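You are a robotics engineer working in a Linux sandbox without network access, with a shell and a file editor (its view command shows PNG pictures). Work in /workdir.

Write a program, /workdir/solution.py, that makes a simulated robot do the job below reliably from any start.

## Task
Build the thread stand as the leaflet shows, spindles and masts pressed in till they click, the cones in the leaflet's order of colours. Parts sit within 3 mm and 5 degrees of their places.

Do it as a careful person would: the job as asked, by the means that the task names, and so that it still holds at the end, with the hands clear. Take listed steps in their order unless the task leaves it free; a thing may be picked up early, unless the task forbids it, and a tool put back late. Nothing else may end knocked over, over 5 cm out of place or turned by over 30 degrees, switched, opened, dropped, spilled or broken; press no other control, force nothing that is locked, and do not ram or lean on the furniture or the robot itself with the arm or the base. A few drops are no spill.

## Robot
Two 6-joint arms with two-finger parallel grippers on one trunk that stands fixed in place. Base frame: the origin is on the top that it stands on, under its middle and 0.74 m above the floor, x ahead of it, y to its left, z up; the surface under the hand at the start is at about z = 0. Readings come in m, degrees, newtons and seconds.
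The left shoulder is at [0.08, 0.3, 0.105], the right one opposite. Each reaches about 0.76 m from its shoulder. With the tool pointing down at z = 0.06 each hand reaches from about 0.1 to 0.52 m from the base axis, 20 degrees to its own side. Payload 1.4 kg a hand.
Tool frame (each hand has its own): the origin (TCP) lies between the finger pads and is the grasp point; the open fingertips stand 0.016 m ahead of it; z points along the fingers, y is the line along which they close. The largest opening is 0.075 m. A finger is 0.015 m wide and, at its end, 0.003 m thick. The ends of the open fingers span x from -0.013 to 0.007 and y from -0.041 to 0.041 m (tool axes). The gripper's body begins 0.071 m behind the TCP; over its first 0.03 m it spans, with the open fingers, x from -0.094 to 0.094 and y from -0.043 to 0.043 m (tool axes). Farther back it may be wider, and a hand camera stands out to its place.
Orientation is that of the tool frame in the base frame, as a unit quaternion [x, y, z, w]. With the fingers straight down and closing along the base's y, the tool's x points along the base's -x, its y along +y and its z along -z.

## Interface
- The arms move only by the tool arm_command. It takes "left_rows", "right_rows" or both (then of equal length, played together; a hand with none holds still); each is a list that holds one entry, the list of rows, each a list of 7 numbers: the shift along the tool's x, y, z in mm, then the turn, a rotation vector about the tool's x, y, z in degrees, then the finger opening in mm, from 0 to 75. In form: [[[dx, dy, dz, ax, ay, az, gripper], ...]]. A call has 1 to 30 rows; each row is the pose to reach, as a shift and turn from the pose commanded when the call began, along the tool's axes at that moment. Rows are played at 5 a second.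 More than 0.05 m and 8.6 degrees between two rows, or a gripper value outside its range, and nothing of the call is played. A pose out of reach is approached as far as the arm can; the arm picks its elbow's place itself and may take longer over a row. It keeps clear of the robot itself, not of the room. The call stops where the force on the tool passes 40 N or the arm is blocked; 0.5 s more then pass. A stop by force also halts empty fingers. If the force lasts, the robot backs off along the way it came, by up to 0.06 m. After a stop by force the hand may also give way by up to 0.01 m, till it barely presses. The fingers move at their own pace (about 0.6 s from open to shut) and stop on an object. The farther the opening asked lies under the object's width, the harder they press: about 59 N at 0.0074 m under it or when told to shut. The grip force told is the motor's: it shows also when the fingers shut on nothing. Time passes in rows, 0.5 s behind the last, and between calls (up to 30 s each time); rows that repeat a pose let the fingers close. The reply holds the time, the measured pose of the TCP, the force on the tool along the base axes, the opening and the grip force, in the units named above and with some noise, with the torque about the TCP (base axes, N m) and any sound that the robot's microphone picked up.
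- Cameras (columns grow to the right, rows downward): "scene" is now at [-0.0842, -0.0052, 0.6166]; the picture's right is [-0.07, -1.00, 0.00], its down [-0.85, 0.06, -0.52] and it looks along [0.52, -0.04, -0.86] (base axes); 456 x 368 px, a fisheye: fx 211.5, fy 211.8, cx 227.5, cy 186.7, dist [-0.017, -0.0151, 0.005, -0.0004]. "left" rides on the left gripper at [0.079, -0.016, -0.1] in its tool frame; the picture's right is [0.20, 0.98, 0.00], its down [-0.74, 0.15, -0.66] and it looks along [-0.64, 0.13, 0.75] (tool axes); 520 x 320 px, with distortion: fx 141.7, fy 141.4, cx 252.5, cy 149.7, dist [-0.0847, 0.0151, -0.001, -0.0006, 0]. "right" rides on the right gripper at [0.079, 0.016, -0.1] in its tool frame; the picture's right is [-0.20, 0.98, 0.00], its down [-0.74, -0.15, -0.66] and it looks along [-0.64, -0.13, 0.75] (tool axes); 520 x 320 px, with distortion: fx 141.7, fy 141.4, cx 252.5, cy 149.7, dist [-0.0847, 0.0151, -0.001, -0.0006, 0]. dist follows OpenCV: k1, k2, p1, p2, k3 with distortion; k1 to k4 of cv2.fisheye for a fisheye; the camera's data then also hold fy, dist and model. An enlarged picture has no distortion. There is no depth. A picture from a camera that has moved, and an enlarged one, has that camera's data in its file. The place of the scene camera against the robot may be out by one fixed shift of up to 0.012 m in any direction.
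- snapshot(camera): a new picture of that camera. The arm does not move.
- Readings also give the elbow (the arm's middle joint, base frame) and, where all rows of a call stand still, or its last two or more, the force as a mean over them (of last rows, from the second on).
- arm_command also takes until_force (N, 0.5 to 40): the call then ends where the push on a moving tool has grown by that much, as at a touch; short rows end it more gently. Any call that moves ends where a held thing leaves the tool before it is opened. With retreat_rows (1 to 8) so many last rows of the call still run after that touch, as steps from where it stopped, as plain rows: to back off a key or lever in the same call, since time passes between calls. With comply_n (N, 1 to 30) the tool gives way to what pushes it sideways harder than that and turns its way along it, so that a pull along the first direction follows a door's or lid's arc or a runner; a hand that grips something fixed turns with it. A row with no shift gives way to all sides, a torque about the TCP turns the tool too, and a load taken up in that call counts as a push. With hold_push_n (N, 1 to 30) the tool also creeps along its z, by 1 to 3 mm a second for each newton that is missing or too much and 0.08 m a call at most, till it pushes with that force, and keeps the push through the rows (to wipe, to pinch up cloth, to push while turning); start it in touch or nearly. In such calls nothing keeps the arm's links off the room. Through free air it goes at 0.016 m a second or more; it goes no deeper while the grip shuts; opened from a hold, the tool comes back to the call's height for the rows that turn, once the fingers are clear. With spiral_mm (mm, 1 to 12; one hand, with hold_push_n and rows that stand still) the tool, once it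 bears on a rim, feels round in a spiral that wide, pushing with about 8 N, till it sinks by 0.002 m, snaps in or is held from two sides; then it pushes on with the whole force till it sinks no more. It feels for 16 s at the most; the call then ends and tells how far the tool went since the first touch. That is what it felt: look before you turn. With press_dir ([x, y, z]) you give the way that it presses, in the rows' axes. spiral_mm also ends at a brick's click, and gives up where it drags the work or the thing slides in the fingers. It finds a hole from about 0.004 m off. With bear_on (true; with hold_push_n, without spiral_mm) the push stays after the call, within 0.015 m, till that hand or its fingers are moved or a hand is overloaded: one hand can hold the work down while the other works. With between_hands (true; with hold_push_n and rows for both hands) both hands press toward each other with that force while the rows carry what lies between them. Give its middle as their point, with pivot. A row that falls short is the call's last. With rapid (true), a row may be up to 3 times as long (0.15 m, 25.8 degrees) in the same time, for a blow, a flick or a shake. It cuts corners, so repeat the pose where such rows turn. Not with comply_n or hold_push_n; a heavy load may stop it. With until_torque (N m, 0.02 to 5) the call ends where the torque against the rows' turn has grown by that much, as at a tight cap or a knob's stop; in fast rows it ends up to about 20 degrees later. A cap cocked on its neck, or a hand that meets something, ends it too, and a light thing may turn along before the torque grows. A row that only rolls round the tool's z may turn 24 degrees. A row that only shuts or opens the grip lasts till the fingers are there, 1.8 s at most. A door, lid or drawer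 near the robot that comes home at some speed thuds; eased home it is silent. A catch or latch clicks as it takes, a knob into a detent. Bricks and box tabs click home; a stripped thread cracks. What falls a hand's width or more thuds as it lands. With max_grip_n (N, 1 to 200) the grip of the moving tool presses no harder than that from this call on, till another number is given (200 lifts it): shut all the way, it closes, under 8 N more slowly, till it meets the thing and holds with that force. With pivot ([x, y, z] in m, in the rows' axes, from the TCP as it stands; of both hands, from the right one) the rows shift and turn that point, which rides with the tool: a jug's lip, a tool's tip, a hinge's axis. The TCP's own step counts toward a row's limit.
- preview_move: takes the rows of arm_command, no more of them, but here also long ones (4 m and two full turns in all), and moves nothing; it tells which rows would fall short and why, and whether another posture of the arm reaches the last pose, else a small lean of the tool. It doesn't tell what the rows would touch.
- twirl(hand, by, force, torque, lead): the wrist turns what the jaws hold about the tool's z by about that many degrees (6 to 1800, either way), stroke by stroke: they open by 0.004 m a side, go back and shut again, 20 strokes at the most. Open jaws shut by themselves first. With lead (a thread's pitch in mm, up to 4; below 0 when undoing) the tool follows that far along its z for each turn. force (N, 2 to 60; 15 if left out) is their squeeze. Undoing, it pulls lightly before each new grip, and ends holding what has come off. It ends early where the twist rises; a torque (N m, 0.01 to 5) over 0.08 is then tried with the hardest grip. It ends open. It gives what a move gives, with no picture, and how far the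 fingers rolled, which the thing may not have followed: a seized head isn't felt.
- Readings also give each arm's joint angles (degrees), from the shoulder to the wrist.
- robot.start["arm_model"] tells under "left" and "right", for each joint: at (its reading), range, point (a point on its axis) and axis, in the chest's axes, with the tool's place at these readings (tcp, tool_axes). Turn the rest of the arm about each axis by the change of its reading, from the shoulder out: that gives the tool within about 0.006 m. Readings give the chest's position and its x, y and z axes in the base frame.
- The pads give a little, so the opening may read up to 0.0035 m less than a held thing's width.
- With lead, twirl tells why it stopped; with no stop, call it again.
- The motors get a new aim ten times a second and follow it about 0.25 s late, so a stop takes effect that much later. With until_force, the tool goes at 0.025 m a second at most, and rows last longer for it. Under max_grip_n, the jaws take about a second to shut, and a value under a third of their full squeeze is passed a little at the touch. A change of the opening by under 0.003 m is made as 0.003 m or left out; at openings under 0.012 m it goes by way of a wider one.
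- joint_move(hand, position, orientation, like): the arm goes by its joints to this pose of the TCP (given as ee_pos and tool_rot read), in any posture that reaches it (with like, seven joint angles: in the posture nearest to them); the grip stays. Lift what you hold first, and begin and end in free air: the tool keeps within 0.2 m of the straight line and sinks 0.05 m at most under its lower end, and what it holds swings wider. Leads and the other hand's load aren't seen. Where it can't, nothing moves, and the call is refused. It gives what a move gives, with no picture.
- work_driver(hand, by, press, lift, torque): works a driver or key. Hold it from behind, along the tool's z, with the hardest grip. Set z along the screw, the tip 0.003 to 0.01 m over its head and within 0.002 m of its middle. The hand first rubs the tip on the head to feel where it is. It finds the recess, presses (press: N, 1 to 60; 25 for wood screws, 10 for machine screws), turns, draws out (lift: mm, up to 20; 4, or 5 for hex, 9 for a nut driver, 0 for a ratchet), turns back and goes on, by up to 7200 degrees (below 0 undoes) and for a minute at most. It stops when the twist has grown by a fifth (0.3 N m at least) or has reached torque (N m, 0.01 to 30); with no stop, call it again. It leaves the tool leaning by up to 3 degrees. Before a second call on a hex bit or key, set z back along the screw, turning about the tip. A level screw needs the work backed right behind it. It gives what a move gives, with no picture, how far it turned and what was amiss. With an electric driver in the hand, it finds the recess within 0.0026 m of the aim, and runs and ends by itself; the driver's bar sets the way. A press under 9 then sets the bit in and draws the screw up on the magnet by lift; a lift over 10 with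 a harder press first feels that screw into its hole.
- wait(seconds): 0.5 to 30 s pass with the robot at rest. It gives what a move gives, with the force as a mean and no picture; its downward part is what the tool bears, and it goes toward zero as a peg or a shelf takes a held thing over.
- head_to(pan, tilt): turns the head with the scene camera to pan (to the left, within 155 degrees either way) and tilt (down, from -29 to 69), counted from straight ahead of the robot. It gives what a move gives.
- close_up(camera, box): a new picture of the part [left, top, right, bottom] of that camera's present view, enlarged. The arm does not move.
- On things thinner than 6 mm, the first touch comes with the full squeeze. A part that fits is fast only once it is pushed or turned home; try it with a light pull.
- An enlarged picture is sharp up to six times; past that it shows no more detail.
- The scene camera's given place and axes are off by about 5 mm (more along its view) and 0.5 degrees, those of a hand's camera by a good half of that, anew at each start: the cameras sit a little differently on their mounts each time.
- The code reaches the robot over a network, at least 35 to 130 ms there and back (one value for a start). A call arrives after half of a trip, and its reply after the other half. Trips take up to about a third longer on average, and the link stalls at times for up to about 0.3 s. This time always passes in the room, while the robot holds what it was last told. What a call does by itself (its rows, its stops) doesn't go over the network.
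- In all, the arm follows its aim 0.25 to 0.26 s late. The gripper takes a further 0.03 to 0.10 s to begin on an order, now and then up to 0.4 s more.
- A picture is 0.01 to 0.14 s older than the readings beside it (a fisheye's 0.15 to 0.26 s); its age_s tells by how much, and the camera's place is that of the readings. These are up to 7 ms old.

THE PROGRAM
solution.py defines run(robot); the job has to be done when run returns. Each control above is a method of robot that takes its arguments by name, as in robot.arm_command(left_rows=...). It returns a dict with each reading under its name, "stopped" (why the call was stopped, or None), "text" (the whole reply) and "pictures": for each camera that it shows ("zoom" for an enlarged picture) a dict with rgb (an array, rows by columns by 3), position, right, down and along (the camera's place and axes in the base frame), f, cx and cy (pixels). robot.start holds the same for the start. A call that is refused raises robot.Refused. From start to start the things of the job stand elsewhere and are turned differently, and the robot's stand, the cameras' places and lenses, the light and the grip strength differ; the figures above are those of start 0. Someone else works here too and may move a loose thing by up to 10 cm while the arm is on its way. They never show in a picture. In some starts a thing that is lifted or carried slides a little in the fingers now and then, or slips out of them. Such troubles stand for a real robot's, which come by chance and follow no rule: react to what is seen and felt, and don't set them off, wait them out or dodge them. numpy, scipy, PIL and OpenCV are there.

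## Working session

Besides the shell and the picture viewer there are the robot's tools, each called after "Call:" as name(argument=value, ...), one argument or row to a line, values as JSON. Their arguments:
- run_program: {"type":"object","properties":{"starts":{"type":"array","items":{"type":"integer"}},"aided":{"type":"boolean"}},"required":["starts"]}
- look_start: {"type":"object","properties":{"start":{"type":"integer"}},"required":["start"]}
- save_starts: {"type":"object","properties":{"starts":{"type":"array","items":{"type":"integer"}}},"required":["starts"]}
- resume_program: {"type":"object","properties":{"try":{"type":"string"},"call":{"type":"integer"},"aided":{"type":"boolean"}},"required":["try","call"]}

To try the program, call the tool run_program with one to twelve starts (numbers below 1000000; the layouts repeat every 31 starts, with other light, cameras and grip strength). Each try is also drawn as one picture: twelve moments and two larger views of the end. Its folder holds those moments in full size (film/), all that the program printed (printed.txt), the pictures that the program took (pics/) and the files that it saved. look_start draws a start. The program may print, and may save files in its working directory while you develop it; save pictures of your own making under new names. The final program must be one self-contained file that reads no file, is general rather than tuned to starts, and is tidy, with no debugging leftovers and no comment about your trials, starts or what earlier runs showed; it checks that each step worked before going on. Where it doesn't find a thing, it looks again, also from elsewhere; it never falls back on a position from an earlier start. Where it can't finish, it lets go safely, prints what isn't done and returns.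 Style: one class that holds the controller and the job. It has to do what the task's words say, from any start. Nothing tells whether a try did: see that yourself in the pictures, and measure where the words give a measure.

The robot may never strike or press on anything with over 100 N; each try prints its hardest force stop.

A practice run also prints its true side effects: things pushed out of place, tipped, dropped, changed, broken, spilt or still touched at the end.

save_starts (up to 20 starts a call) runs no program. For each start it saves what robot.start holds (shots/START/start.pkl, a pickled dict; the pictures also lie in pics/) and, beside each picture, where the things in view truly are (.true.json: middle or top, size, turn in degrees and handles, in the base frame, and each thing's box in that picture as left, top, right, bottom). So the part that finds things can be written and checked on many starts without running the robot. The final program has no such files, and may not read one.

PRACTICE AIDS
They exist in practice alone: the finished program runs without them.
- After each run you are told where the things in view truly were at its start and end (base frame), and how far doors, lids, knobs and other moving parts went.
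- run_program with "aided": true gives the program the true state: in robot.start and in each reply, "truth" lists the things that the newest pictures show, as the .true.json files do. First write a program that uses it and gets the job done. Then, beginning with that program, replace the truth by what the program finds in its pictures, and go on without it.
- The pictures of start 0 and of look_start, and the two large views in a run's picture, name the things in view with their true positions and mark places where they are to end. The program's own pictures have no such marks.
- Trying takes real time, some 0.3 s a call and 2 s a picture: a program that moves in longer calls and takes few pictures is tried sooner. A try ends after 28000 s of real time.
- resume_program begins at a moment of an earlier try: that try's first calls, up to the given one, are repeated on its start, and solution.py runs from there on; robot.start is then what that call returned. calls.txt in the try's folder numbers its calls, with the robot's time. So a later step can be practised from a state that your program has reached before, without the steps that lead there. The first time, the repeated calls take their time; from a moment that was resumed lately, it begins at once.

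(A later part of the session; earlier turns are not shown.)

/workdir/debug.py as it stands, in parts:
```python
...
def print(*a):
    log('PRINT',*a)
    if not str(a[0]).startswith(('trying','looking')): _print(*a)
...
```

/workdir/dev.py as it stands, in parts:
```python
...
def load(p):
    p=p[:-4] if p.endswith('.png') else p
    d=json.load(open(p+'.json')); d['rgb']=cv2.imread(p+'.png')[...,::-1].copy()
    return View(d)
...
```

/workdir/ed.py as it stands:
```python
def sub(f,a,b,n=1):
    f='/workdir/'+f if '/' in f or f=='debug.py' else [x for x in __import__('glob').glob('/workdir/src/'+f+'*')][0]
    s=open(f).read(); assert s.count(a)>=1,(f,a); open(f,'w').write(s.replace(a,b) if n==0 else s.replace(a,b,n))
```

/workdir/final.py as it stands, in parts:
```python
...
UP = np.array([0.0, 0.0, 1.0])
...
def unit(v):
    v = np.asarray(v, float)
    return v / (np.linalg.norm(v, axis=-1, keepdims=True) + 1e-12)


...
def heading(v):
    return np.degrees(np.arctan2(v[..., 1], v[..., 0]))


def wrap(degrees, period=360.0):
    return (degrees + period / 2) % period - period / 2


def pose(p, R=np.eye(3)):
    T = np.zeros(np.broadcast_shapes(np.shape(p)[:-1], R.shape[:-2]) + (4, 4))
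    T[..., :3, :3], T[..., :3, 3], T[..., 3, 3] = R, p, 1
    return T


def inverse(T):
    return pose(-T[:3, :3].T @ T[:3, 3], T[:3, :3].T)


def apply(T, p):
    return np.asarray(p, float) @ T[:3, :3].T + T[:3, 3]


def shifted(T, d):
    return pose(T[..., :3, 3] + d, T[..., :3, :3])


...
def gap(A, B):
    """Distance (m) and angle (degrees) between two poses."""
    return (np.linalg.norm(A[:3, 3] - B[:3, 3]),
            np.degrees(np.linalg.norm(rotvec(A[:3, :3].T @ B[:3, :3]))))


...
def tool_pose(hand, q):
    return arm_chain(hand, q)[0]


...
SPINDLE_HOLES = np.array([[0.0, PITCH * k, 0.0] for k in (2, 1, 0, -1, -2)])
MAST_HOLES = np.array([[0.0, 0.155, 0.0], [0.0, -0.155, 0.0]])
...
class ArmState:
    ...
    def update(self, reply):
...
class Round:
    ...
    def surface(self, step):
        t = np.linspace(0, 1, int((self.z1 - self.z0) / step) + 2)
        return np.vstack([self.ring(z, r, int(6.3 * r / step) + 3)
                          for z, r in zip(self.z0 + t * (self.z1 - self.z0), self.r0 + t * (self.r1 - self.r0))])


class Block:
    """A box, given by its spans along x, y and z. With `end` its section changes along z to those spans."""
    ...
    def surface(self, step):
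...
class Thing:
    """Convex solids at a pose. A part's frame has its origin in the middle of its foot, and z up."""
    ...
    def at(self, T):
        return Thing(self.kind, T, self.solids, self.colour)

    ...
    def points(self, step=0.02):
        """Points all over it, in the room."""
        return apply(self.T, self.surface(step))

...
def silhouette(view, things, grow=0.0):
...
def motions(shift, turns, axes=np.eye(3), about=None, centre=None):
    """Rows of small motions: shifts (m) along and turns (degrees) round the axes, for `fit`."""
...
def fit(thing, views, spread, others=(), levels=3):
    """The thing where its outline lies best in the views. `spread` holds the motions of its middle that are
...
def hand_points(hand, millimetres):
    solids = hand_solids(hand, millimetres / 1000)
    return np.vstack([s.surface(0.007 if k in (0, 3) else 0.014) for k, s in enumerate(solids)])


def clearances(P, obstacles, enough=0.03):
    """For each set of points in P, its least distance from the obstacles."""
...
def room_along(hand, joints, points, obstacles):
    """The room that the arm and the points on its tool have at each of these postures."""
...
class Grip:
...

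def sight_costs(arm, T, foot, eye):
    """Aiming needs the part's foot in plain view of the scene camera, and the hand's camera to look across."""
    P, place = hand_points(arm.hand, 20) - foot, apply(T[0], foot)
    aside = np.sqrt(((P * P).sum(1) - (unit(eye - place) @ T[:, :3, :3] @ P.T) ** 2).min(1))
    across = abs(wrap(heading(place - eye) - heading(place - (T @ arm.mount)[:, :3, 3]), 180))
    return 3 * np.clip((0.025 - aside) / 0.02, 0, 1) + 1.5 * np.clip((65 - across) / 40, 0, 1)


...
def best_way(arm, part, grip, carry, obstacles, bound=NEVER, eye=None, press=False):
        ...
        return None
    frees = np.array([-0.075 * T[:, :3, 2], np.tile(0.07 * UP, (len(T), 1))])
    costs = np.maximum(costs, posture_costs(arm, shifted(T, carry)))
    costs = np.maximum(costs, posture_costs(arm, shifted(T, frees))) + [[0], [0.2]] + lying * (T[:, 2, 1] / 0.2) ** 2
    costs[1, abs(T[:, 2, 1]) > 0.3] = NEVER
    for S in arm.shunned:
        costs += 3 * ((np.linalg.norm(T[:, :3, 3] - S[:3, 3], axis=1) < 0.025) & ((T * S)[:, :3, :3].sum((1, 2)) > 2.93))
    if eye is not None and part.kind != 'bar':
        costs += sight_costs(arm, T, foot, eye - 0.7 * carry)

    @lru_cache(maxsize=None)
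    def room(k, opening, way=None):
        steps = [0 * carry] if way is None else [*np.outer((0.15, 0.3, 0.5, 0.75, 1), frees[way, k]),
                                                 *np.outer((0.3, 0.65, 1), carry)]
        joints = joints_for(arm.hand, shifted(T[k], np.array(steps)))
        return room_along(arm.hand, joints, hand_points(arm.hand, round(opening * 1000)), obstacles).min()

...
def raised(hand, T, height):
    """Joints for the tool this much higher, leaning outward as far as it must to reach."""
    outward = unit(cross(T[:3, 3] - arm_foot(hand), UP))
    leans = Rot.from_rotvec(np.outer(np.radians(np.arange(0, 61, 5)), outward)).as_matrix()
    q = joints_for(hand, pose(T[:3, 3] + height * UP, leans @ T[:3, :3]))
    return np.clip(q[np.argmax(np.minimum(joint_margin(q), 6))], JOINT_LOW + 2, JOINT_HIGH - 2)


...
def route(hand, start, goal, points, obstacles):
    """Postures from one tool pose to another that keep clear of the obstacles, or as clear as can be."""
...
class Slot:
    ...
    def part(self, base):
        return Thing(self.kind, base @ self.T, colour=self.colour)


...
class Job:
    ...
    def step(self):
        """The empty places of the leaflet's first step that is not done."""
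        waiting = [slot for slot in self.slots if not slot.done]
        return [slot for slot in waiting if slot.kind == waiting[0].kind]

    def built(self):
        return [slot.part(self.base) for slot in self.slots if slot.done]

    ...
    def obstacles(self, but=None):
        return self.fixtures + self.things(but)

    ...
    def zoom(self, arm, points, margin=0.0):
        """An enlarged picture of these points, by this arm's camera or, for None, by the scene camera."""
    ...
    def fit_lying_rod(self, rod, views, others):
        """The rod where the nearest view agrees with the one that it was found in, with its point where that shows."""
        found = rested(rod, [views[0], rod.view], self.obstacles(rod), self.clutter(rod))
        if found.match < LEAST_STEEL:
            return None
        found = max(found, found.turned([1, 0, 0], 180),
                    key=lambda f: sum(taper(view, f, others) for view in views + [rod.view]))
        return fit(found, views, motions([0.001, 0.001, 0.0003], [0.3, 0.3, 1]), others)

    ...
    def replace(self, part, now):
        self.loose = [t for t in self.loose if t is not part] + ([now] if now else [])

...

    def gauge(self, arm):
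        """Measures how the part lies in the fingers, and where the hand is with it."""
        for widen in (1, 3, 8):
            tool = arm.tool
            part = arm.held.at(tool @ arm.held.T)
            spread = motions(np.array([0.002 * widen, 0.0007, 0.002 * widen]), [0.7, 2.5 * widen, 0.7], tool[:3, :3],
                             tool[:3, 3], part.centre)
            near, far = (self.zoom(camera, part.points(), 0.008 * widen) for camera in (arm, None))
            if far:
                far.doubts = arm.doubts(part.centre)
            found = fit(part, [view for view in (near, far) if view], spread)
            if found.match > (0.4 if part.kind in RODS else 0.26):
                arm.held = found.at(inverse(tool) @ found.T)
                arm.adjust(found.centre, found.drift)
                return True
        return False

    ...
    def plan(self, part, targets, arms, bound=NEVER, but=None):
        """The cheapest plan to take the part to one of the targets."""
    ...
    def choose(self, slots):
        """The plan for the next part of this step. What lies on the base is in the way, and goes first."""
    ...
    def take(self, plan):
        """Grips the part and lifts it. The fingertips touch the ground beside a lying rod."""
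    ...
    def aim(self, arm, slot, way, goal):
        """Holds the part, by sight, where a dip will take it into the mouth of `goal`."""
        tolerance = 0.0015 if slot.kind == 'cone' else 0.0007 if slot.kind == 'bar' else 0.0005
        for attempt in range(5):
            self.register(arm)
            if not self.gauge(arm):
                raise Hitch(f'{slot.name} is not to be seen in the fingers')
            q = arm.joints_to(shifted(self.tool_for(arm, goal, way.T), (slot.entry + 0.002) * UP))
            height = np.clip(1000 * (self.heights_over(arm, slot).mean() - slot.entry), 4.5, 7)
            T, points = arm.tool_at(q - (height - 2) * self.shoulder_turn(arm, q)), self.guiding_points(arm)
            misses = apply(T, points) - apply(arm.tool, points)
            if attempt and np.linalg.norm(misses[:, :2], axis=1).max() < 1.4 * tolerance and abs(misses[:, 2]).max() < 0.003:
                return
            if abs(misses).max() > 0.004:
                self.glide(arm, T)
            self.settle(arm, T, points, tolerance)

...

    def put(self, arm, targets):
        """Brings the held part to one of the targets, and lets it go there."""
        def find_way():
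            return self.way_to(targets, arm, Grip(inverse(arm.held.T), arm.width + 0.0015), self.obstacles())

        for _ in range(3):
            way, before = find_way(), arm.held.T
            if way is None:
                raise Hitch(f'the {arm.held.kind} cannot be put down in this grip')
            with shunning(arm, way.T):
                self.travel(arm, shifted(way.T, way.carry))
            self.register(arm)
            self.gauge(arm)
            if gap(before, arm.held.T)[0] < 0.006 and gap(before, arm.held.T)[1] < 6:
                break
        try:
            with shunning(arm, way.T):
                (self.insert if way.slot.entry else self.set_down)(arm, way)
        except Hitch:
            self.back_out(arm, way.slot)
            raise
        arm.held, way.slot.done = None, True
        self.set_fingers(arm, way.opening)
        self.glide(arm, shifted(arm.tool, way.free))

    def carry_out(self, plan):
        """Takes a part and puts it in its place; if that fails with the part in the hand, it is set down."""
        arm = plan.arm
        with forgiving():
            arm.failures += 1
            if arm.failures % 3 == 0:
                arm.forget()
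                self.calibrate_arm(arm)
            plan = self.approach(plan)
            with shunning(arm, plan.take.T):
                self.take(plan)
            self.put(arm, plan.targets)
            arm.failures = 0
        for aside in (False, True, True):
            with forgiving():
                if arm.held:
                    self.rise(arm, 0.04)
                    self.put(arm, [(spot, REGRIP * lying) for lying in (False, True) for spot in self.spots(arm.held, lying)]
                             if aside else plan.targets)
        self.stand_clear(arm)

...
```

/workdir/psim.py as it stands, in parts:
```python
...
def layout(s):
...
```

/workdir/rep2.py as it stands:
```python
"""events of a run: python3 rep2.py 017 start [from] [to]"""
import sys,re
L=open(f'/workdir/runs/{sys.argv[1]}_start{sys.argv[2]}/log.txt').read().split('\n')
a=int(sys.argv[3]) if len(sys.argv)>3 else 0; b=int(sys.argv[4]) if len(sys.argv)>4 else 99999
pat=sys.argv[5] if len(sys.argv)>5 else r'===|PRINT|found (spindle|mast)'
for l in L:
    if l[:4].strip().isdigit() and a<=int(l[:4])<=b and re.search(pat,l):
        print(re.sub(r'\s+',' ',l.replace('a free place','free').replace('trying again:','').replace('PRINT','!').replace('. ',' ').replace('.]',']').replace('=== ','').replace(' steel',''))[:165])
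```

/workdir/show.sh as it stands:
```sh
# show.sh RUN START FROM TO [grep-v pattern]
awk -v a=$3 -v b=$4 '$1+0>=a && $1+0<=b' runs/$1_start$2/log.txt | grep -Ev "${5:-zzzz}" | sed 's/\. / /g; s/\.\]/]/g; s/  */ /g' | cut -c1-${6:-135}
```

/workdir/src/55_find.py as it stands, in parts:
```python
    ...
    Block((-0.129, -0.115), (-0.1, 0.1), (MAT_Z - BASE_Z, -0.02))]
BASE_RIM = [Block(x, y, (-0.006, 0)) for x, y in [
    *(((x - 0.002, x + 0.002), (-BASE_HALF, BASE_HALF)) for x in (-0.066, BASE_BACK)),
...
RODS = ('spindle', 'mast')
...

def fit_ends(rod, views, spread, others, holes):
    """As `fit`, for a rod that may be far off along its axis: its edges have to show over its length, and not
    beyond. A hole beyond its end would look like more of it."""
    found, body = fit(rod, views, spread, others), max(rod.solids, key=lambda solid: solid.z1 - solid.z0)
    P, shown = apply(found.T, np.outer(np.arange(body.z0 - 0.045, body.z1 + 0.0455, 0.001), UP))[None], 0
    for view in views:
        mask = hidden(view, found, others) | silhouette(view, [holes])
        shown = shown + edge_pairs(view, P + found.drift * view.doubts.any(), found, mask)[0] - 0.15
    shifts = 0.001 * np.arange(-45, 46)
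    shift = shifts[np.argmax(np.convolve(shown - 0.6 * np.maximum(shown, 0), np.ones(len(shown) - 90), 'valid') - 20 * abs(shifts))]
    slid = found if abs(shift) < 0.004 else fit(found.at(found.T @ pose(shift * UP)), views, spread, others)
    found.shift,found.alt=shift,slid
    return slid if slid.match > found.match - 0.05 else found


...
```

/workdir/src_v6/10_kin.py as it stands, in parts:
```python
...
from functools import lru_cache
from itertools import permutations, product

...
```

```bash
cd /workdir && grep -n "BASE_RIM =" -B8 -A6 src/55_find.py | cut -c1-150; python3 - <<'E'
from ed import sub
sub('55','''    shift = shifts[np.argmax(np.convolve(shown - 0.6 * np.maximum(shown, 0), np.ones(len(shown) - 90), 'valid') - 20 * abs(shifts))]
    slid = found if abs(shift) < 0.004 else fit(found.at(found.T @ pose(shift * UP)), views, spread, others)
    found.shift,found.alt=shift,slid
    return slid if slid.match > found.match - 0.05 else found''','''    scores = np.convolve(np.minimum(shown, 0.4 * shown), np.ones(len(shown) - 90), 'valid') - 20 * abs(shifts)
    if abs(shifts[np.argmax(scores)]) < 0.004:
        return found
    slid = fit(found.at(found.T @ pose(shifts[np.argmax(scores)] * UP)), views, spread, others)
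    return slid if slid.match > found.match - 0.04 * (found.lean > 45) else found''')
sub('55','def fit_ends(rod, views, spread, others, holes):','def fit_ends(rod, views, spread, others, base):')
sub('55',"silhouette(view, [holes])","silhouette(view, [Thing('holes', base, BASE_HOLES)])")
sub('55',"beyond. A hole beyond its end would look like more of it.","beyond. A hole of the base beyond its end would look like more of it.")
sub('55',"BASE_RIM =","BASE_HOLES = [Block((-0.005, 0.005), (y - 0.005, y + 0.005), (0, 0)) for _, y, _ in (*SPINDLE_HOLES, *MAST_HOLES)]\nBASE_RIM =")
sub('70',"return fit(found, views, motions([0.001, 0.001, 0.0003], [0.3, 0.3, 1]), others)","return fit_ends(found, views, motions([0.001, 0.001, 0.0003], [0.3, 0.3, 1]), others, self.base)")
sub('70','''    def gauge(self, arm):
        """Measures how the part lies in the fingers, and where the hand is with it."""
        for widen in (1, 3, 8):''','''    def gauge(self, arm, unsure=False):
        """Measures how the part lies in the fingers, and where the hand is with it. With `unsure`, a rod may have
        been gripped far from the place that was meant."""
        others, unsure = self.built() if arm.held.kind == 'mast' else [], unsure and arm.held.kind in RODS
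        for widen in (1, 3, 8):''')
sub('70','''            near, far = (self.zoom(camera, part.points(), 0.008 * widen) for camera in (arm, None))''','''            near, far = (self.zoom(camera, part.points(), 0.008 * widen + 0.02 * unsure) for camera in (arm, None))''')
sub('70','''            found = fit(part, [view for view in (near, far) if view], spread)
''','''            views = [view for view in (near, far) if view]
            found = fit_ends(part, views, spread, others, self.base) if unsure else fit(part, views, spread, others)
''')
sub('70',"    def put(self, arm, targets):","    def put(self, arm, targets, unsure=True):")
sub('70',"""            self.gauge(arm)
            if gap(before""","""            self.gauge(arm, unsure)
            if gap(before""")
sub('70',"""            self.put(arm, plan.targets)
            arm.failures = 0""","""            self.put(arm, plan.targets, plan.part.lean > 45)
            arm.failures = 0""")
sub('60','''def sight_costs(arm, T, foot, eye):
    """Aiming needs the part's foot in plain view of the scene camera, and the hand's camera to look across."""
    P, place = hand_points(arm.hand, 20) - foot, apply(T[0], foot)
    aside = np.sqrt(((P * P).sum(1) - (unit(eye - place) @ T[:, :3, :3] @ P.T) ** 2).min(1))
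    across = abs(wrap(heading(place - eye) - heading(place - (T @ arm.mount)[:, :3, 3]), 180))
    return 3 * np.clip((0.025 - aside) / 0.02, 0, 1) + 1.5 * np.clip((65 - across) / 40, 0, 1)
''','''def sight_costs(arm, T, foot, eye, screens):
    """Aiming needs the part's foot in plain view of both cameras, and them to look across each other."""
    P, place, lens = hand_points(arm.hand, 20) - foot, apply(T[0], foot), (T @ arm.mount)[:, :3, 3]
    aside = np.sqrt(((P * P).sum(1) - (unit(eye - place) @ T[:, :3, :3] @ P.T) ** 2).min(1))
    across = abs(wrap(heading(place - eye) - heading(place - lens), 180))
    past = clearances(np.linspace(place, lens, 16, axis=1), screens) if screens else 1.0
    return np.clip(np.transpose([(0.025 - aside) / 0.02, (65 - across) / 40]), 0, 1) @ [3, 1.5] + 4 * np.clip(1.2 - past / 0.01, 0, 1)
''')
sub('60',"costs += sight_costs(arm, T, foot, eye - 0.7 * carry)","costs += sight_costs(arm, shifted(T, 0.7 * carry), foot, eye, [t for t in obstacles if press and t.kind == 'cone'])")
E
sh show.sh 019 76 186 240 'reg|track|hover|settle|press' | head -40
```

```text
10-LEAFLET = Block((-0.003, 0), (-0.216, 0.216), (0, 0.305))
11-LEAFLET_PLACE = pose([0.173, 0, MAT_Z - BASE_Z], turn([0, 1, 0], 33))
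12-NEIGHBOURS = [(pose([0.06, -0.396, -BASE_Z], turn([0, 1, 0], 33)), Block((0, 0.1), (-0.5, 0), (0, 0.31))),
13-              (np.eye(4), Block((-0.22, 0.3), (-0.9, -0.4), (-BASE_Z, 0.04))),
14-              (np.eye(4), Block((-0.4, 0), (0.61, 1.1), (-BASE_Z, 0.1))),
15-              (np.eye(4), Block((0, 0.4), (0.61, 1.1), (-BASE_Z, 0.26)))]
16-BAR_REST = [Block((-0.146, -0.098), (y - 0.008, y + 0.008), (MAT_Z - BASE_Z, -0.012)) for y in (-0.1, 0.1)] + [
17-    Block((-0.129, -0.115), (-0.1, 0.1), (MAT_Z - BASE_Z, -0.02))]
18:BASE_RIM = [Block(x, y, (-0.006, 0)) for x, y in [
19-    *(((x - 0.002, x + 0.002), (-BASE_HALF, BASE_HALF)) for x in (-0.066, BASE_BACK)),
20-    *(((-0.066, BASE_BACK), (y - 0.002, y + 0.002)) for y in (-BASE_HALF, BASE_HALF))]]
21-BAR_ON_REST = pose([-0.122, 0, -0.012])
22-RACK_SOCKETS = [(kind, np.array([0.042 * k, 0, 0.014])) for k, kind in zip(range(-3, 4), ['spindle'] * 5 + ['mast'] * 2)]
23-LEAFLET_CONES = np.array([[[0, y - 0.0142 * k, z - 0.0021 * k] for k in range(5)]
24-                          for y, z in ((-0.125, 0.212), (-0.0225, 0.074))])
 186 rested [382.7 2.5 33 ] lean 90 m 0.38 TE [-19.4 18.9 -0 ] 90
 186 fit spindle d [-0.7 -2.2 -0.1] [-0.1 -0 1.5] m 0.44 s 0.99 dr [ 1 0.6 -0.2] nv 2 c [382.9 1.2 33 ] lean 90.0 TE [-19.3 17.6 -0 ] 9
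 186 found spindle [383.9 1.8 32.7] lean 90 TE [-18.3 18.2 -0.3] 90 11s
 188 travel left p[ 8 667 289] hd 98 tilt 33 err [ 1.6 0.6 -2.9] 0.1s
 188 === spindle steel -> a free place 14s cost 24.7 left [384 2 33] lean 90 grip 110/77 | take 8.0 p[404 -15 47] hd -64 tilt 22 open 3
 190 travel left p[392 10 116] hd -64 tilt 22 err [1.7 1.8 2.5] 0.2s
 193 rested [387.5 -2.4 33 ] lean 90 m 0.45 TE [-14.7 14 0 ] 90
 193 fit spindle d [ 0.5 -0.4 0 ] [ 0 0 -0.7] m 0.45 s 1.00 dr [ 0.3 0.7 -0.1] nv 2 c [387.6 -3.2 33 ] lean 90.2 TE [-14.6 13.2 0 ] 90
 194 glide [399.6 -0.6 99 ] err [-1.3 0.9 1.1] F [-2.9 3.5 -0.9] w 29.7
 195 glide [406.8 -15.5 57.1] err [-0.7 1 1.4] F [0 1.1 0.9] w 29.7
 196 glide [408.6 -19.2 42.6] err [-0.7 0.9 2 ] F [-0.3 2.3 2.8] w 29.7
 197 fingers 4.6
 198 glide [407.4 -22 86.3] err [-0.5 0.2 -3.8] F [-2.8 1.2 -2.8] w 4.5
 199 travel left p[411 197 62] hd 47 tilt 20 err [-1.1 -1.6 0.8] 0.1s
 201 fit spindle d [0.4 0.7 0.4] [ 0 -0 0] m 0.47 s 0.67 dr [0.8 0.6 0.3] nv 2 c [391.5 176.1 50.3] lean 90.0 TE [-15.8 -13.4 0.3] 90
 202 glide [411.1 197 20.8] err [0.1 1.1 2.7] F [-1 -0.4 4 ] w 4.5
 203 fingers 29.5
 204 glide [392.4 179.6 94.3] err [ 0.2 2.6 -2.5] F [ 0.6 0.6 -1.8] w 29.5
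 206 travel left p[ 8 667 289] hd 98 tilt 33 err [ 1.6 0.1 -0.6] 0.2s
 209 fit rack d [0 0 0] [0 0 0] m 0.62 s 0.97 dr [0 0 0] nv 1 c [ 368.4 -353.8 21 ] lean 0.0 
 210 fit spindle d [0.2 0.2 0 ] [-0.2 0.1 -0 ] m 0.19 s 0.70 dr [0 0 0] nv 1 c [ 242.7 -357.1 70.5] lean 0.2 TE none
 211 fit spindle d [ 0 -0 0] [-0.2 0.7 -0 ] m 0.16 s 0.72 dr [0 0 0] nv 1 c [357.4 12.1 70.5] lean 0.8 TE none
 212 fit spindle d [-0.1 -0 0 ] [ 0.5 -0.8 -0 ] m 0.13 s 0.73 dr [0 0 0] nv 1 c [357.6 -46.5 70.5] lean 1.0 TE none
 213 fit spindle d [ 0.2 -0.2 0.1] [-1.9 2.9 -0 ] m 0.18 s 0.71 dr [0 0 0] nv 1 c [ 362.8 -102.5 70.5] lean 3.5 TE none
 214 fit spindle d [0.1 0.1 0 ] [ 0.8 -0.1 0 ] m 0.13 s 0.72 dr [0 0 0] nv 1 c [ 361.6 -162.6 70.5] lean 0.8 TE none
 215 fit spindle d [-0.1 -0.3 0 ] [-1.3 0.9 0 ] m 0.13 s 0.73 dr [0 0 0] nv 1 c [ 364.1 -219.1 70.5] lean 1.6 TE none
```

```bash
cd /workdir && cat psim.py | head -60; cat t44.py | head -40
```

```text
"""planning only, on true layouts: python3 psim.py starts [kinds]"""
from dev import *
import time
exec(compile(open('/workdir/src/70_job.py').read(),'70_job','exec'))
np.set_printoptions(precision=0,suppress=True,linewidth=200)
class R0:
    Refused=Exception
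def layout(s):
    r=R0(); r.start=pickle.load(open(f'shots/{s}/start.pkl','rb')); job=Job(r)
    L={}
    for f in sorted(glob.glob(f'shots/{s}/pics/*.true.json'),key=lambda f:'scene' not in f):
        d=json.load(open(f)); d=d if isinstance(d,list) else d.get('things',d)
        for t in d: L[(t['name'],tuple(t.get('centre',[0])))]=t
    L=list(L.values()); b=[t for t in L if t['name']=='stand base'][0]
    job.base=job.bench=pose([*b['centre'][:2],0.03],turn(UP,b['yaw']+90))@pose([0.0087,0,0])
    job.scene=View(r.start['pictures']['scene'])
    job.fixtures += [Thing('ground', np.eye(4), [Block((-0.3, 1), (-1, 1), (-0.2, 0))]),Thing('ground', job.bench, [MAT]), Thing('rest', job.bench, BAR_REST),Thing('leaflet', job.bench @ LEAFLET_PLACE, [LEAFLET])]
    job.fixtures += [Thing('leaflet', job.bench @ T, [block]) for T, block in NEIGHBOURS]
    job.slots=stand_slots(THREADS); job.rack=Thing('rack',job.bench@pose([0.003,-0.25,-0.024]))
    job.loose=[Thing(k,job.rack.T@pose(p)) for k,p in RACK_SOCKETS]; n=0
    for t in L:
        kind={'cone holder':'holder','machine cone':'cone','guide bar':'bar'}.get(t['name'])
        if not kind: continue
        R=np.eye(3); c=np.array(t['centre'])
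        if kind=='bar': R=turn(UP,t['yaw']+90)@turn([0,1,0],90 if t['tilt']>45 else 0); c[2]=max(c[2],0.012) if c[2]>0.008 else c[2]
        elif t['tilt']>45:
            want=180 if c[1]<0.2 else 90; h=min((t['yaw']+90,t['yaw']-90),key=lambda a:abs(wrap(a-want))); R=turn(UP,h)@turn([0,1,0],t['tilt'])
        p=Thing(kind,np.eye(4),colour=THREADS[n] if kind=='cone' else None); n+=kind=='cone'
        job.loose.append(p.at(pose(c-R@p.middle,R)))
    return job
def hd(T): return 'p%s hd %.0f tilt %.0f'%(' '.join(str((T[:3,3]*1000).round()).split()),heading(T[:3,2]),angle_between(T[:3,2],-UP))
def pplan(r): return 'cost %.1f %s %s lean %.0f grip %.0f/%.0f | take %.1f %s o%.0f | put %.1f %s'%(r.cost,r.arm.hand,' '.join(str((r.part.centre*1000).round()).split()),r.part.lean,angle_between(r.grip.T[:3,2],-UP),r.grip.T[2,3]*1000,r.take.cost,hd(r.take.T),r.take.opening*1000,r.put.cost,hd(r.put.T))
def sim(s,kinds,least=0,prep=None):
    job=layout(s)
    if prep: prep(job)
    for _ in range(40):
        waiting=[x for x in job.slots if not x.done]
        if not waiting: break
        kind=waiting[0].kind; W=[x for x in waiting if x.kind==kind]
        if kind not in kinds:
            for x in W: x.done=True
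            job.loose=[t for t in job.loose if t.kind!=kind]; continue
        t=time.process_time()
        try: r=job.choose(W)
        except Hitch as e:
            print(s,'FAIL',e,'%.0fs'%(time.process_time()-t),flush=True)
            for x in W: x.done=True
            job.loose=[t for t in job.loose if t.kind!=kind]; continue
        sl=r.put.slot; there=r.part.at(r.put.T@inverse(r.grip.T))
        if r.cost>least or sl not in job.slots: print(s,r.part.kind,r.part.colour,'->',sl.name,'(lean %.0f)'%there.lean if sl not in job.slots else '','%.0fs'%(time.process_time()-t),pplan(r),flush=True)
        job.replace(r.part,None if sl in job.slots else sl.part(job.base) if there.lean<45 else there); sl.done=True
if __name__=='__main__':
    for s in sys.argv[1].split(','): sim(int(s),sys.argv[2].split(','),float(sys.argv[3]) if len(sys.argv)>3 else 0)
def why(job,hand,T,opening,but=None):
    q=joints_for(hand,T); _,b,_=arm_chain(hand,q); P=apply(T,hand_points(hand,opening)); bones=np.vstack([np.linspace(b[2],b[3],6),b[4]])
    o=sorted((min(t.distance(P).min(),t.distance(bones).min()-0.045)+ALLOWANCE.get(t.kind,0),t.kind,apply(inverse(T),P[t.distance(P).argmin()])*1000) for t in job.obstacles(but))[:2]
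    d=link(b[1],b[2],0.068).distance(P); arm=[a for a in job.arms if a.hand==hand][0]
    print(hand,hd(T),'q',q,'posture %.1f'%posture_costs(arm,T),'own %.0f'%(d.min()*1000-6),apply(inverse(T),P[d.argmin()])*1000,[(round(x*1000),k,p.round().tolist()) for x,k,p in o])
from dev import *
import re,time
def world(run,call):
    """things known and a scene view, from the last fit pickle before this call"""
    fs=[f for f in sorted(glob.glob(f'runs/{run}/dbg/*.pkl')) if int(f.split('/')[-1][:4])<=call]
    for p in fs[::-1]:
        th,spread,others,views=pickle.load(open(p,'rb'))
        if len(others)>8: break
    things=[Thing(k,T,colour=c) for k,c,T in others if k in SHAPES]; far=unpack(views[-1])
    bench=[t for t in things if t.kind=='base'][0].T
    fix=HEAD_POST+[arm_links(hand, np.array([98.0, 12.0, 55.0, 80.0, 0.0, 0.0]))[0] for hand in SIDE]+[Thing('ground', np.eye(4), [Block((-0.3, 1), (-1, 1), (-0.2, 0))]),
          Thing('ground', bench, [MAT]), Thing('rest', bench, BAR_REST),Thing('leaflet', bench @ LEAFLET_PLACE, [LEAFLET])]+[Thing('leaflet', bench @ T, [block]) for T, block in NEIGHBOURS]
    return things,fix,bench,far
def zooms(run):
    return sorted(glob.glob(f'runs/{run}/pics/*zoom.png'),key=lambda f:int(f.split('/')[-1].split('_')[0]))
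def last_tiles(run,far,bench,upto=None):
    out={}
    for f in zooms(run)[:upto][::-1]:
        d=json.load(open(f[:-4]+'.json'))
        if np.linalg.norm(np.array(d['position'])-far.data['position'])>0.002: continue
        v=View(load(f).data,far.T,far.white)
        c=v.at_height([v.w/2,v.h/2],0.012); P=apply(bench,TILES); k=np.argmin(np.linalg.norm(P-c,axis=1))
        if np.linalg.norm(P[k]-c)<0.06 and 0.25<v.pixel_size(P[k])*v.w<0.5 and k not in out: out[k]=(v,P[k])
        if len(out)==len(TILES): break
    return out
if __name__=='__main__':
    D={}
    for s,call in ((66,650),(76,490),(72,1160),(81,600),(64,2300),(68,970)):
        run=f'018_start{s}'; things,fix,bench,far=world(run,call); T=last_tiles(run,far,bench); print(s,len(T),[t.kind[:3] for t in things])
        D[s]=(things,fix,bench,T)
    ims=[]
    for s,p in ((66,[0.344,-0.335,0.08]),(76,[0.38,-0.345,0.08]),(72,[0.413,-0.282,0.09])):
        T=D[s][3]; k=min(T,key=lambda k:np.linalg.norm(T[k][1]-p)); ims.append(T[k][0].rgb); print(T[k][0].rgb.shape,T[k][0].pixel_size(p))
    mont([i[...,::-1] for i in ims],'view/m.png',3,1.0)
```

```bash
cd /workdir && ls shots | tr '\n' ' '; cat > t49.py <<'E'
from psim import *
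import psim
def carry_routes(s):
    job=layout(s); out=[]
    for _ in range(40):
        W=job.step()
        if not W: break
        try: r=job.choose(W)
        except Hitch: break
        sl=r.put.slot; there=r.part.at(r.put.T@inverse(r.grip.T)); job.replace(r.part,None)
        a,b=shifted(r.take.T,r.take.carry),shifted(r.put.T,r.put.carry)
        pts=np.vstack([hand_points(r.arm.hand,round(1000*r.grip.width)),apply(inverse(r.grip.T),r.part.surface(0.008))])
        out.append((r.part.kind,r.arm.hand,a,b,pts,job.obstacles(),r.grip.T))
        if sl not in job.slots: job.loose.append(sl.part(job.base) if there.lean<45 else there)
        sl.done=True
    return out
if __name__=='__main__':
    D={int(s):carry_routes(int(s)) for s in sys.argv[1].split(',')}
    pickle.dump({s:[(k,h,a,b,p,[(o.kind,o.T,[(type(x).__name__,x.__dict__) for x in o.solids]) for o in obs],g) for k,h,a,b,p,obs,g in v] for s,v in D.items()},open(sys.argv[2],'wb'))
E
export OMP_NUM_THREADS=1; (python3 t49.py 0,1,2,3,4 r1.pkl & python3 t49.py 6,9,12,14,19 r2.pkl; wait)
cat > t50.py <<'E'
from psim import *
def mk(n,d): o=object.__new__({'Round':Round,'Block':Block}[n]); o.__dict__.update(d); return o
D={**pickle.load(open('r1.pkl','rb')),**pickle.load(open('r2.pkl','rb'))}; H={}
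t0=time.process_time()
for s,v in D.items():
    row=[]
    for k,h,a,b,p,obs,g in v:
        obs=[Thing(kk,T,[mk(*x) for x in S]) for kk,T,S in obs]
        path=route(h,a,b,p,obs); T=tool_pose(h,path); room=room_along(h,path,p,obs)
        low=((T@inverse(g))[:,2,3]).max(); row.append('%s%.0f/%.0f'%(k[0],low*100,room.min()*1000)); H.setdefault(k,[]).append((low,len(path),room.min()))
    print(s,' '.join(row))
for k,v in H.items(): print(k,'foot height cm',np.percentile(np.array(v)[:,0]*100,[10,50,90,100]),'len',np.mean(v,0)[1].round(),'room',np.percentile(np.array(v)[:,2]*1000,[0,10,50]))
print('%.0fs'%(time.process_time()-t0))
E
python3 t50.py
```

```text
0 1 10 11 12 13 14 15 16 17 18 19 2 3 4 6 7 8 9 0 s17/18 s24/18 s9/18 s9/18 s8/4 h16/25 h16/25 h16/25 h16/25 h16/25 c16/23 c21/23 c20/23 c17/23 c20/23 m17/13 m6/13 b24/18
1 s17/18 s24/18 s9/18 s9/18 s8/4 h16/25 h16/25 h16/25 h52/17 h16/25 c16/23 c16/23 c25/23 c16/23 c16/19 c21/23 m17/13 m6/13 b28/18
2 s24/18 s24/18 s9/18 s9/18 s8/4 h16/25 h16/25 h16/25 h16/25 h23/25 c16/23 c20/23 c21/23 c17/23 c16/23 m17/13 m6/13 b28/18
3 s15/18 s24/18 s9/18 s9/18 s6/4 h16/25 h16/25 h16/25 h16/25 h23/22 c16/23 c20/23 c16/19 c16/23 c14/25 c26/23 m17/13 m6/13 b28/18
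4 s15/18 s24/18 s9/18 s9/18 s6/4 h20/25 h16/25 h16/25 h20/25
6 s15/18 s24/18 s9/18 s9/18 s6/4 h20/25 h21/25 h16/25 h17/22 h16/25 c16/23 c26/23 c16/23 c31/32 c25/23 c7/31 c33/23 m17/13 m6/13 b23/18
9 s47/18 s47/18 s9/18 s9/18 s6/4 h20/25 h16/25 h16/25 h16/25 h23/21 c16/23 c21/23 c16/23 c16/23 c7/20 c17/26 c20/23 m12/14 m6/13 b34/18
12 s48/18 s46/18 s9/18 s9/18 s8/4 h16/25 h16/25 h16/25 h16/25 h23/4 c16/23 c17/23 c21/23 c16/23 c16/23 m17/13 m6/13 b24/18
14 s24/18 s46/18 s9/18 s9/18 s8/4 h16/25 h17/23 h16/23 h48/22 h23/12 c16/23 c20/23 c17/23 c7/40 c19/23 c20/28 c25/23 m12/14 m6/13 b33/18
19 s47/18 s46/18 s9/18 s9/18 s6/4 h16/25 h16/25 h21/25 h16/25 h17/25 c16/23 c21/23 c16/23 c21/23 c7/-15 c36/22 c17/23 m17/13 m6/13 b6/28 b28/18
spindle foot height cm [ 8.  9. 46. 48.] len 20.0 room [ 4.  4. 18.]
holder foot height cm [16. 16. 23. 52.] len 16.0 room [ 4. 22. 25.]
cone foot height cm [16. 17. 25. 36.] len 22.0 room [-15.  23.  23.]
mast foot height cm [ 6.  9. 17. 17.] len 18.0 room [13. 13. 13.]
bar foot height cm [22. 28. 33. 34.] len 19.0 room [18. 18. 18.]
9s
```

```bash
cd /workdir && python3 - <<'E'
from ed import sub
sub('60','''    random = np.random.default_rng(0)
    for _ in range(60):
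        ends = vias[random.integers(len(heights) ** 2)]
        middle = raised(hand, tool_pose(hand, (a + b) / 2 + random.normal(size=6) * 18), random.uniform(0, 0.2))
        vias.append(ends[:1] + [middle] + ends[1:])
    best = (np.inf, None)
    for via in vias:
''','''
    def detours():
        """Ways by a further posture, the lowest first: what slips from high up is hard to find again."""
        random, found = np.random.default_rng(0), []
        for ends in 5 * vias:
            middle = (a + b) / 2 + random.normal(size=6) * [25, 12, 12, 12, 18, 25]
            found.append(ends[:1] + [raised(hand, tool_pose(hand, middle), random.uniform(0, 0.12))] + ends[1:])
        yield from sorted(found, key=lambda via: tool_pose(hand, np.array(via))[:, 2, 3].max())

    best = (np.inf, None)
    for via in chain(vias, detours()):
''')
E
grep -n "^from itertools" src/*.py; sed -i 's/^from itertools import /from itertools import chain, /' src/10_kin.py; export OMP_NUM_THREADS=1; python3 t50.py
```

```text
src/10_kin.py:4:from itertools import permutations, product
0 s17/18 s24/18 s9/18 s9/18 s8/4 h16/25 h16/25 h16/25 h16/25 h16/25 c16/23 c21/23 c20/23 c17/23 c20/23 m17/13 m6/13 b24/18
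1 s17/18 s24/18 s9/18 s9/18 s8/4 h16/25 h16/25 h16/25 h26/17 h16/25 c16/23 c16/23 c25/23 c16/23 c16/19 c21/23 m17/13 m6/13 b28/18
2 s24/18 s24/18 s9/18 s9/18 s8/4 h16/25 h16/25 h16/25 h16/25 h23/25 c16/23 c20/23 c21/23 c17/23 c16/23 m17/13 m6/13 b28/18
3 s15/18 s24/18 s9/18 s9/18 s6/4 h16/25 h16/25 h16/25 h16/25 h23/22 c16/23 c20/23 c16/19 c16/23 c14/25 c26/23 m17/13 m6/13 b28/18
4 s15/18 s24/18 s9/18 s9/18 s6/4 h20/25 h16/25 h16/25 h20/25
6 s15/18 s24/18 s9/18 s9/18 s6/4 h20/25 h21/25 h16/25 h17/22 h16/25 c16/23 c26/23 c16/23 c11/28 c25/23 c7/31 c33/23 m17/13 m6/13 b23/18
9 s10/18 s9/18 s9/18 s9/18 s6/4 h20/25 h16/25 h16/25 h16/25 h23/21 c16/23 c21/23 c16/23 c16/23 c7/20 c17/26 c20/23 m12/14 m6/13 b34/18
12 s9/18 s9/18 s9/18 s9/18 s8/4 h16/25 h16/25 h16/25 h16/25 h23/4 c16/23 c17/23 c21/23 c16/23 c16/23 m17/13 m6/13 b24/18
14 s24/18 s9/18 s9/18 s9/18 s8/4 h16/25 h17/23 h16/23 h20/22 h23/12 c16/23 c20/23 c17/23 c7/40 c19/23 c20/28 c25/23 m12/14 m6/13 b33/18
19 s9/18 s9/18 s9/18 s9/18 s6/4 h16/25 h16/25 h21/25 h16/25 h17/25 c16/23 c21/23 c16/23 c21/23 c7/-15 c31/22 c17/23 m17/13 m6/13 b6/28 b28/18
spindle foot height cm [ 8.  9. 24. 24.] len 18.0 room [ 4.  4. 18.]
holder foot height cm [16. 16. 23. 26.] len 16.0 room [ 4. 22. 25.]
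cone foot height cm [15. 17. 25. 33.] len 22.0 room [-15.  23.  23.]
mast foot height cm [ 6.  9. 17. 17.] len 18.0 room [13. 13. 13.]
bar foot height cm [22. 28. 33. 34.] len 19.0 room [18. 18. 18.]
14s
```

```bash
cd /workdir && export OMP_NUM_THREADS=1; python3 psim.py 4 holder | cut -c1-170; python3 - <<'E'
from psim import *
job=layout(4); print([(t.kind,(t.centre*1000).round().tolist()) for t in job.loose if t.kind=='holder'])
E
grep -l . runs/*_start{4,35,66,97}/log.txt 2>/dev/null; python3 rep2.py 017 35 0 9999 '=== holder' | head
```

```text
4 holder black -> holder 1  1s cost 3.6 left [458. 62. 31.] lean 0 grip 20/33 | take 0.0 p[453. 65. 39.] hd -30 tilt 20 o49 | put 3.4 p[366. 21. 63.] hd -80 tilt 20
4 holder black -> holder 2  1s cost 4.0 right [480. -27. 31.] lean 0 grip 20/33 | take 0.3 p[477. -32. 39.] hd 60 tilt 20 o49 | put 3.5 p[366. -47. 63.] hd 80 tilt 20
4 holder black -> holder 3  1s cost 3.6 right [ 459. -239. 31.] lean 0 grip 15/33 | take 0.0 p[ 455. -241. 39.] hd 20 tilt 15 o49 | put 3.5 p[ 366. -104. 63.] hd 80 tilt 
4 holder black -> holder 4  1s cost 4.2 right [ 457. -115. 31.] lean 0 grip 20/41 | take 0.3 p[ 452. -116. 47.] hd 10 tilt 20 o47 | put 3.2 p[ 365. -163. 71.] hd 70 tilt 
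4 FAIL there is no way to take a holder 0s
[('holder', [458.0, 62.0, 31.0]), ('holder', [480.0, -27.0, 31.0]), ('holder', [459.0, -239.0, 31.0]), ('holder', [457.0, -115.0, 31.0])]
runs/014_start4/log.txt
runs/015_start4/log.txt
runs/016_start4/log.txt
runs/017_start35/log.txt
runs/018_start66/log.txt
runs/019_start66/log.txt
```

```bash
cd /workdir && python3 rep2.py 016 4 0 9999 '=== holder|PRINT' | head; (cat x_drop.py) > /dev/null; sh mk.sh x_drop.py; grep -n "surprise" src/*.py; sed -n 1,9p src/55_find.py | cut -c1-150; sed -n 25,95p src/55_find.py
```

```text
1331 ! the guide bar does not go in
2297 final.py
src/35_arm.py:139:        self.surprise = miss @ trust @ miss
src/35_arm.py:140:        if self.surprise > 80:


# ---------------------------------------------------------------- finding things

# The workplace, in the frame of the base as it is found: the mat, the leaflet behind it, and the room that
# the neighbours' work takes beside it.
MAT = Block((-0.17, 0.385), (-0.35, 0.365), (-BASE_Z, MAT_Z - BASE_Z))
OWN_AREA = Block((-0.34, 0.385), (-0.385, 0.57), (-BASE_Z, -BASE_Z))
TILES = grid([-0.22, -0.03, 0.16], [-0.28, -0.09, 0.1, 0.29, 0.47], -0.018).reshape(-1, 3)
                          for y, z in ((-0.125, 0.212), (-0.0225, 0.074))])
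RODS = ('spindle', 'mast')
LEAST_MATCH = {'spindle': 0.48, 'mast': 0.48, 'holder': 0.33, 'cone': 0.33, 'bar': 0.4, 'rack': 0.45}
LEAST_STEEL = 0.25
LYING = {'cone': 94.6, 'holder': 105.0, 'spindle': 90.0, 'mast': 90.0}


def base_guesses(view):
    """Poses at which a pale face of the base's size may lie, the likeliest first."""
    step, xs, ys = 0.004, np.arange(0.0, 0.8, 0.004), np.arange(-0.7, 0.7, 0.004)
    light = np.log(view.sample(grid(xs, ys, BASE_Z))[..., 2] + 20)
    near = grid(*[np.arange(-0.22, 0.221, step)] * 2, BASE_Z - 0.01)
    guesses = []
    for yaw in range(-40, 41, 8):
        gaps = SHAPES['base'][0].distance(apply(inverse(pose([0, 0, BASE_Z], turn(UP, yaw))), near))
        inside, around = gaps < -0.002, (gaps > 0.004) & (gaps < 0.03)
        score = cv2.filter2D(light, -1, np.float32(inside / inside.sum() - around / around.sum()))
        for i, j in np.argwhere((score == ndimage.maximum_filter(score, 25)) & (score > 0.05)):
            guesses.append((score[i, j], pose([xs[i], ys[j], BASE_Z], turn(UP, yaw))))
    chosen = []
    for _, T in sorted(guesses, key=lambda g: -g[0]):
        if all(gap(T, other)[0] > 0.04 for other in chosen):
            chosen.append(T)
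    return chosen[:4]


def level_frame(T):
    """The nearest pose at which the base lies flat on the mat."""
    return pose([*T[:2, 3], BASE_Z], turn(UP, heading(T[:3, 0])))


def white_of(view, frame):
    """The colour in which this camera shows the base's top."""
    P = apply(frame, grid(np.linspace(-0.058, 0.04, 15), np.linspace(-0.16, 0.16, 33)))
    rgb = view.sample(P)[view.shows(P)]
    light = rgb[:, 2]
    low, high = np.percentile(light, [60, 90])
    return np.median(rgb[(light >= low) & (light <= high)], axis=0)


def patches(view, colour, size, area, known):
    """Points in the room at which patches of a colour show, the strongest first."""
    ground = view.at_height(np.stack(np.meshgrid(np.arange(view.w), np.arange(view.h)), -1), 0.02)
    ahead = (ground - view.eye) @ view.T[:3, 2] > 0
    own = likeness(view, colour) * (ahead & (area.distance(ground) < 0.025))
    own = own * (1 - silhouette(view, view.cover + known, 2))
    pixels = size / view.pixel_size(ground[view.h // 2, view.w // 2])
    strength = cv2.GaussianBlur(own.astype(np.float32), (0, 0), float(np.clip(pixels, 1, 20)))
    peaks = np.argwhere((strength == ndimage.maximum_filter(strength, int(np.clip(3 * pixels, 3, 60)))) & (strength > 0.15))
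    return [ground[i, j] for i, j in sorted(peaks, key=lambda p: -strength[p[0], p[1]])]


def resting_turns(kind, yaw):
    if kind in LYING:
        return [np.eye(3)] + [turn(UP, yaw + k) @ turn([0, 1, 0], LYING[kind]) for k in range(0, 360, 45)]
    if kind == 'bar':
        return [turn(UP, yaw + 90) @ turn([0, 1, 0], roll) for roll in (0, 90)]
    return [turn(UP, wrap(yaw, 180))]


def resting_spread(thing, shift):
    """How a thing at rest may lie otherwise than thought."""
    if thing.kind == 'bar':
        along = thing.T[:3, 1]
        return motions([shift, 2 * shift, 0.006], [4, 3, 2], np.array([unit(cross(along, UP)), along, UP]).T)
    if thing.kind == 'rack':
        return motions([2.5 * shift, shift, 0], [0, 0, 2], thing.T[:3, :3])
    if thing.lean > 45:
        return motions([shift, shift, 0.002], [1.5, 1.5, 1500 * shift])
    if thing.colour == 'steel':
        return motions([0.001, 0.001, 0.0004], [3, 3, 0], about=thing.T[:3, 3], centre=thing.centre)
```

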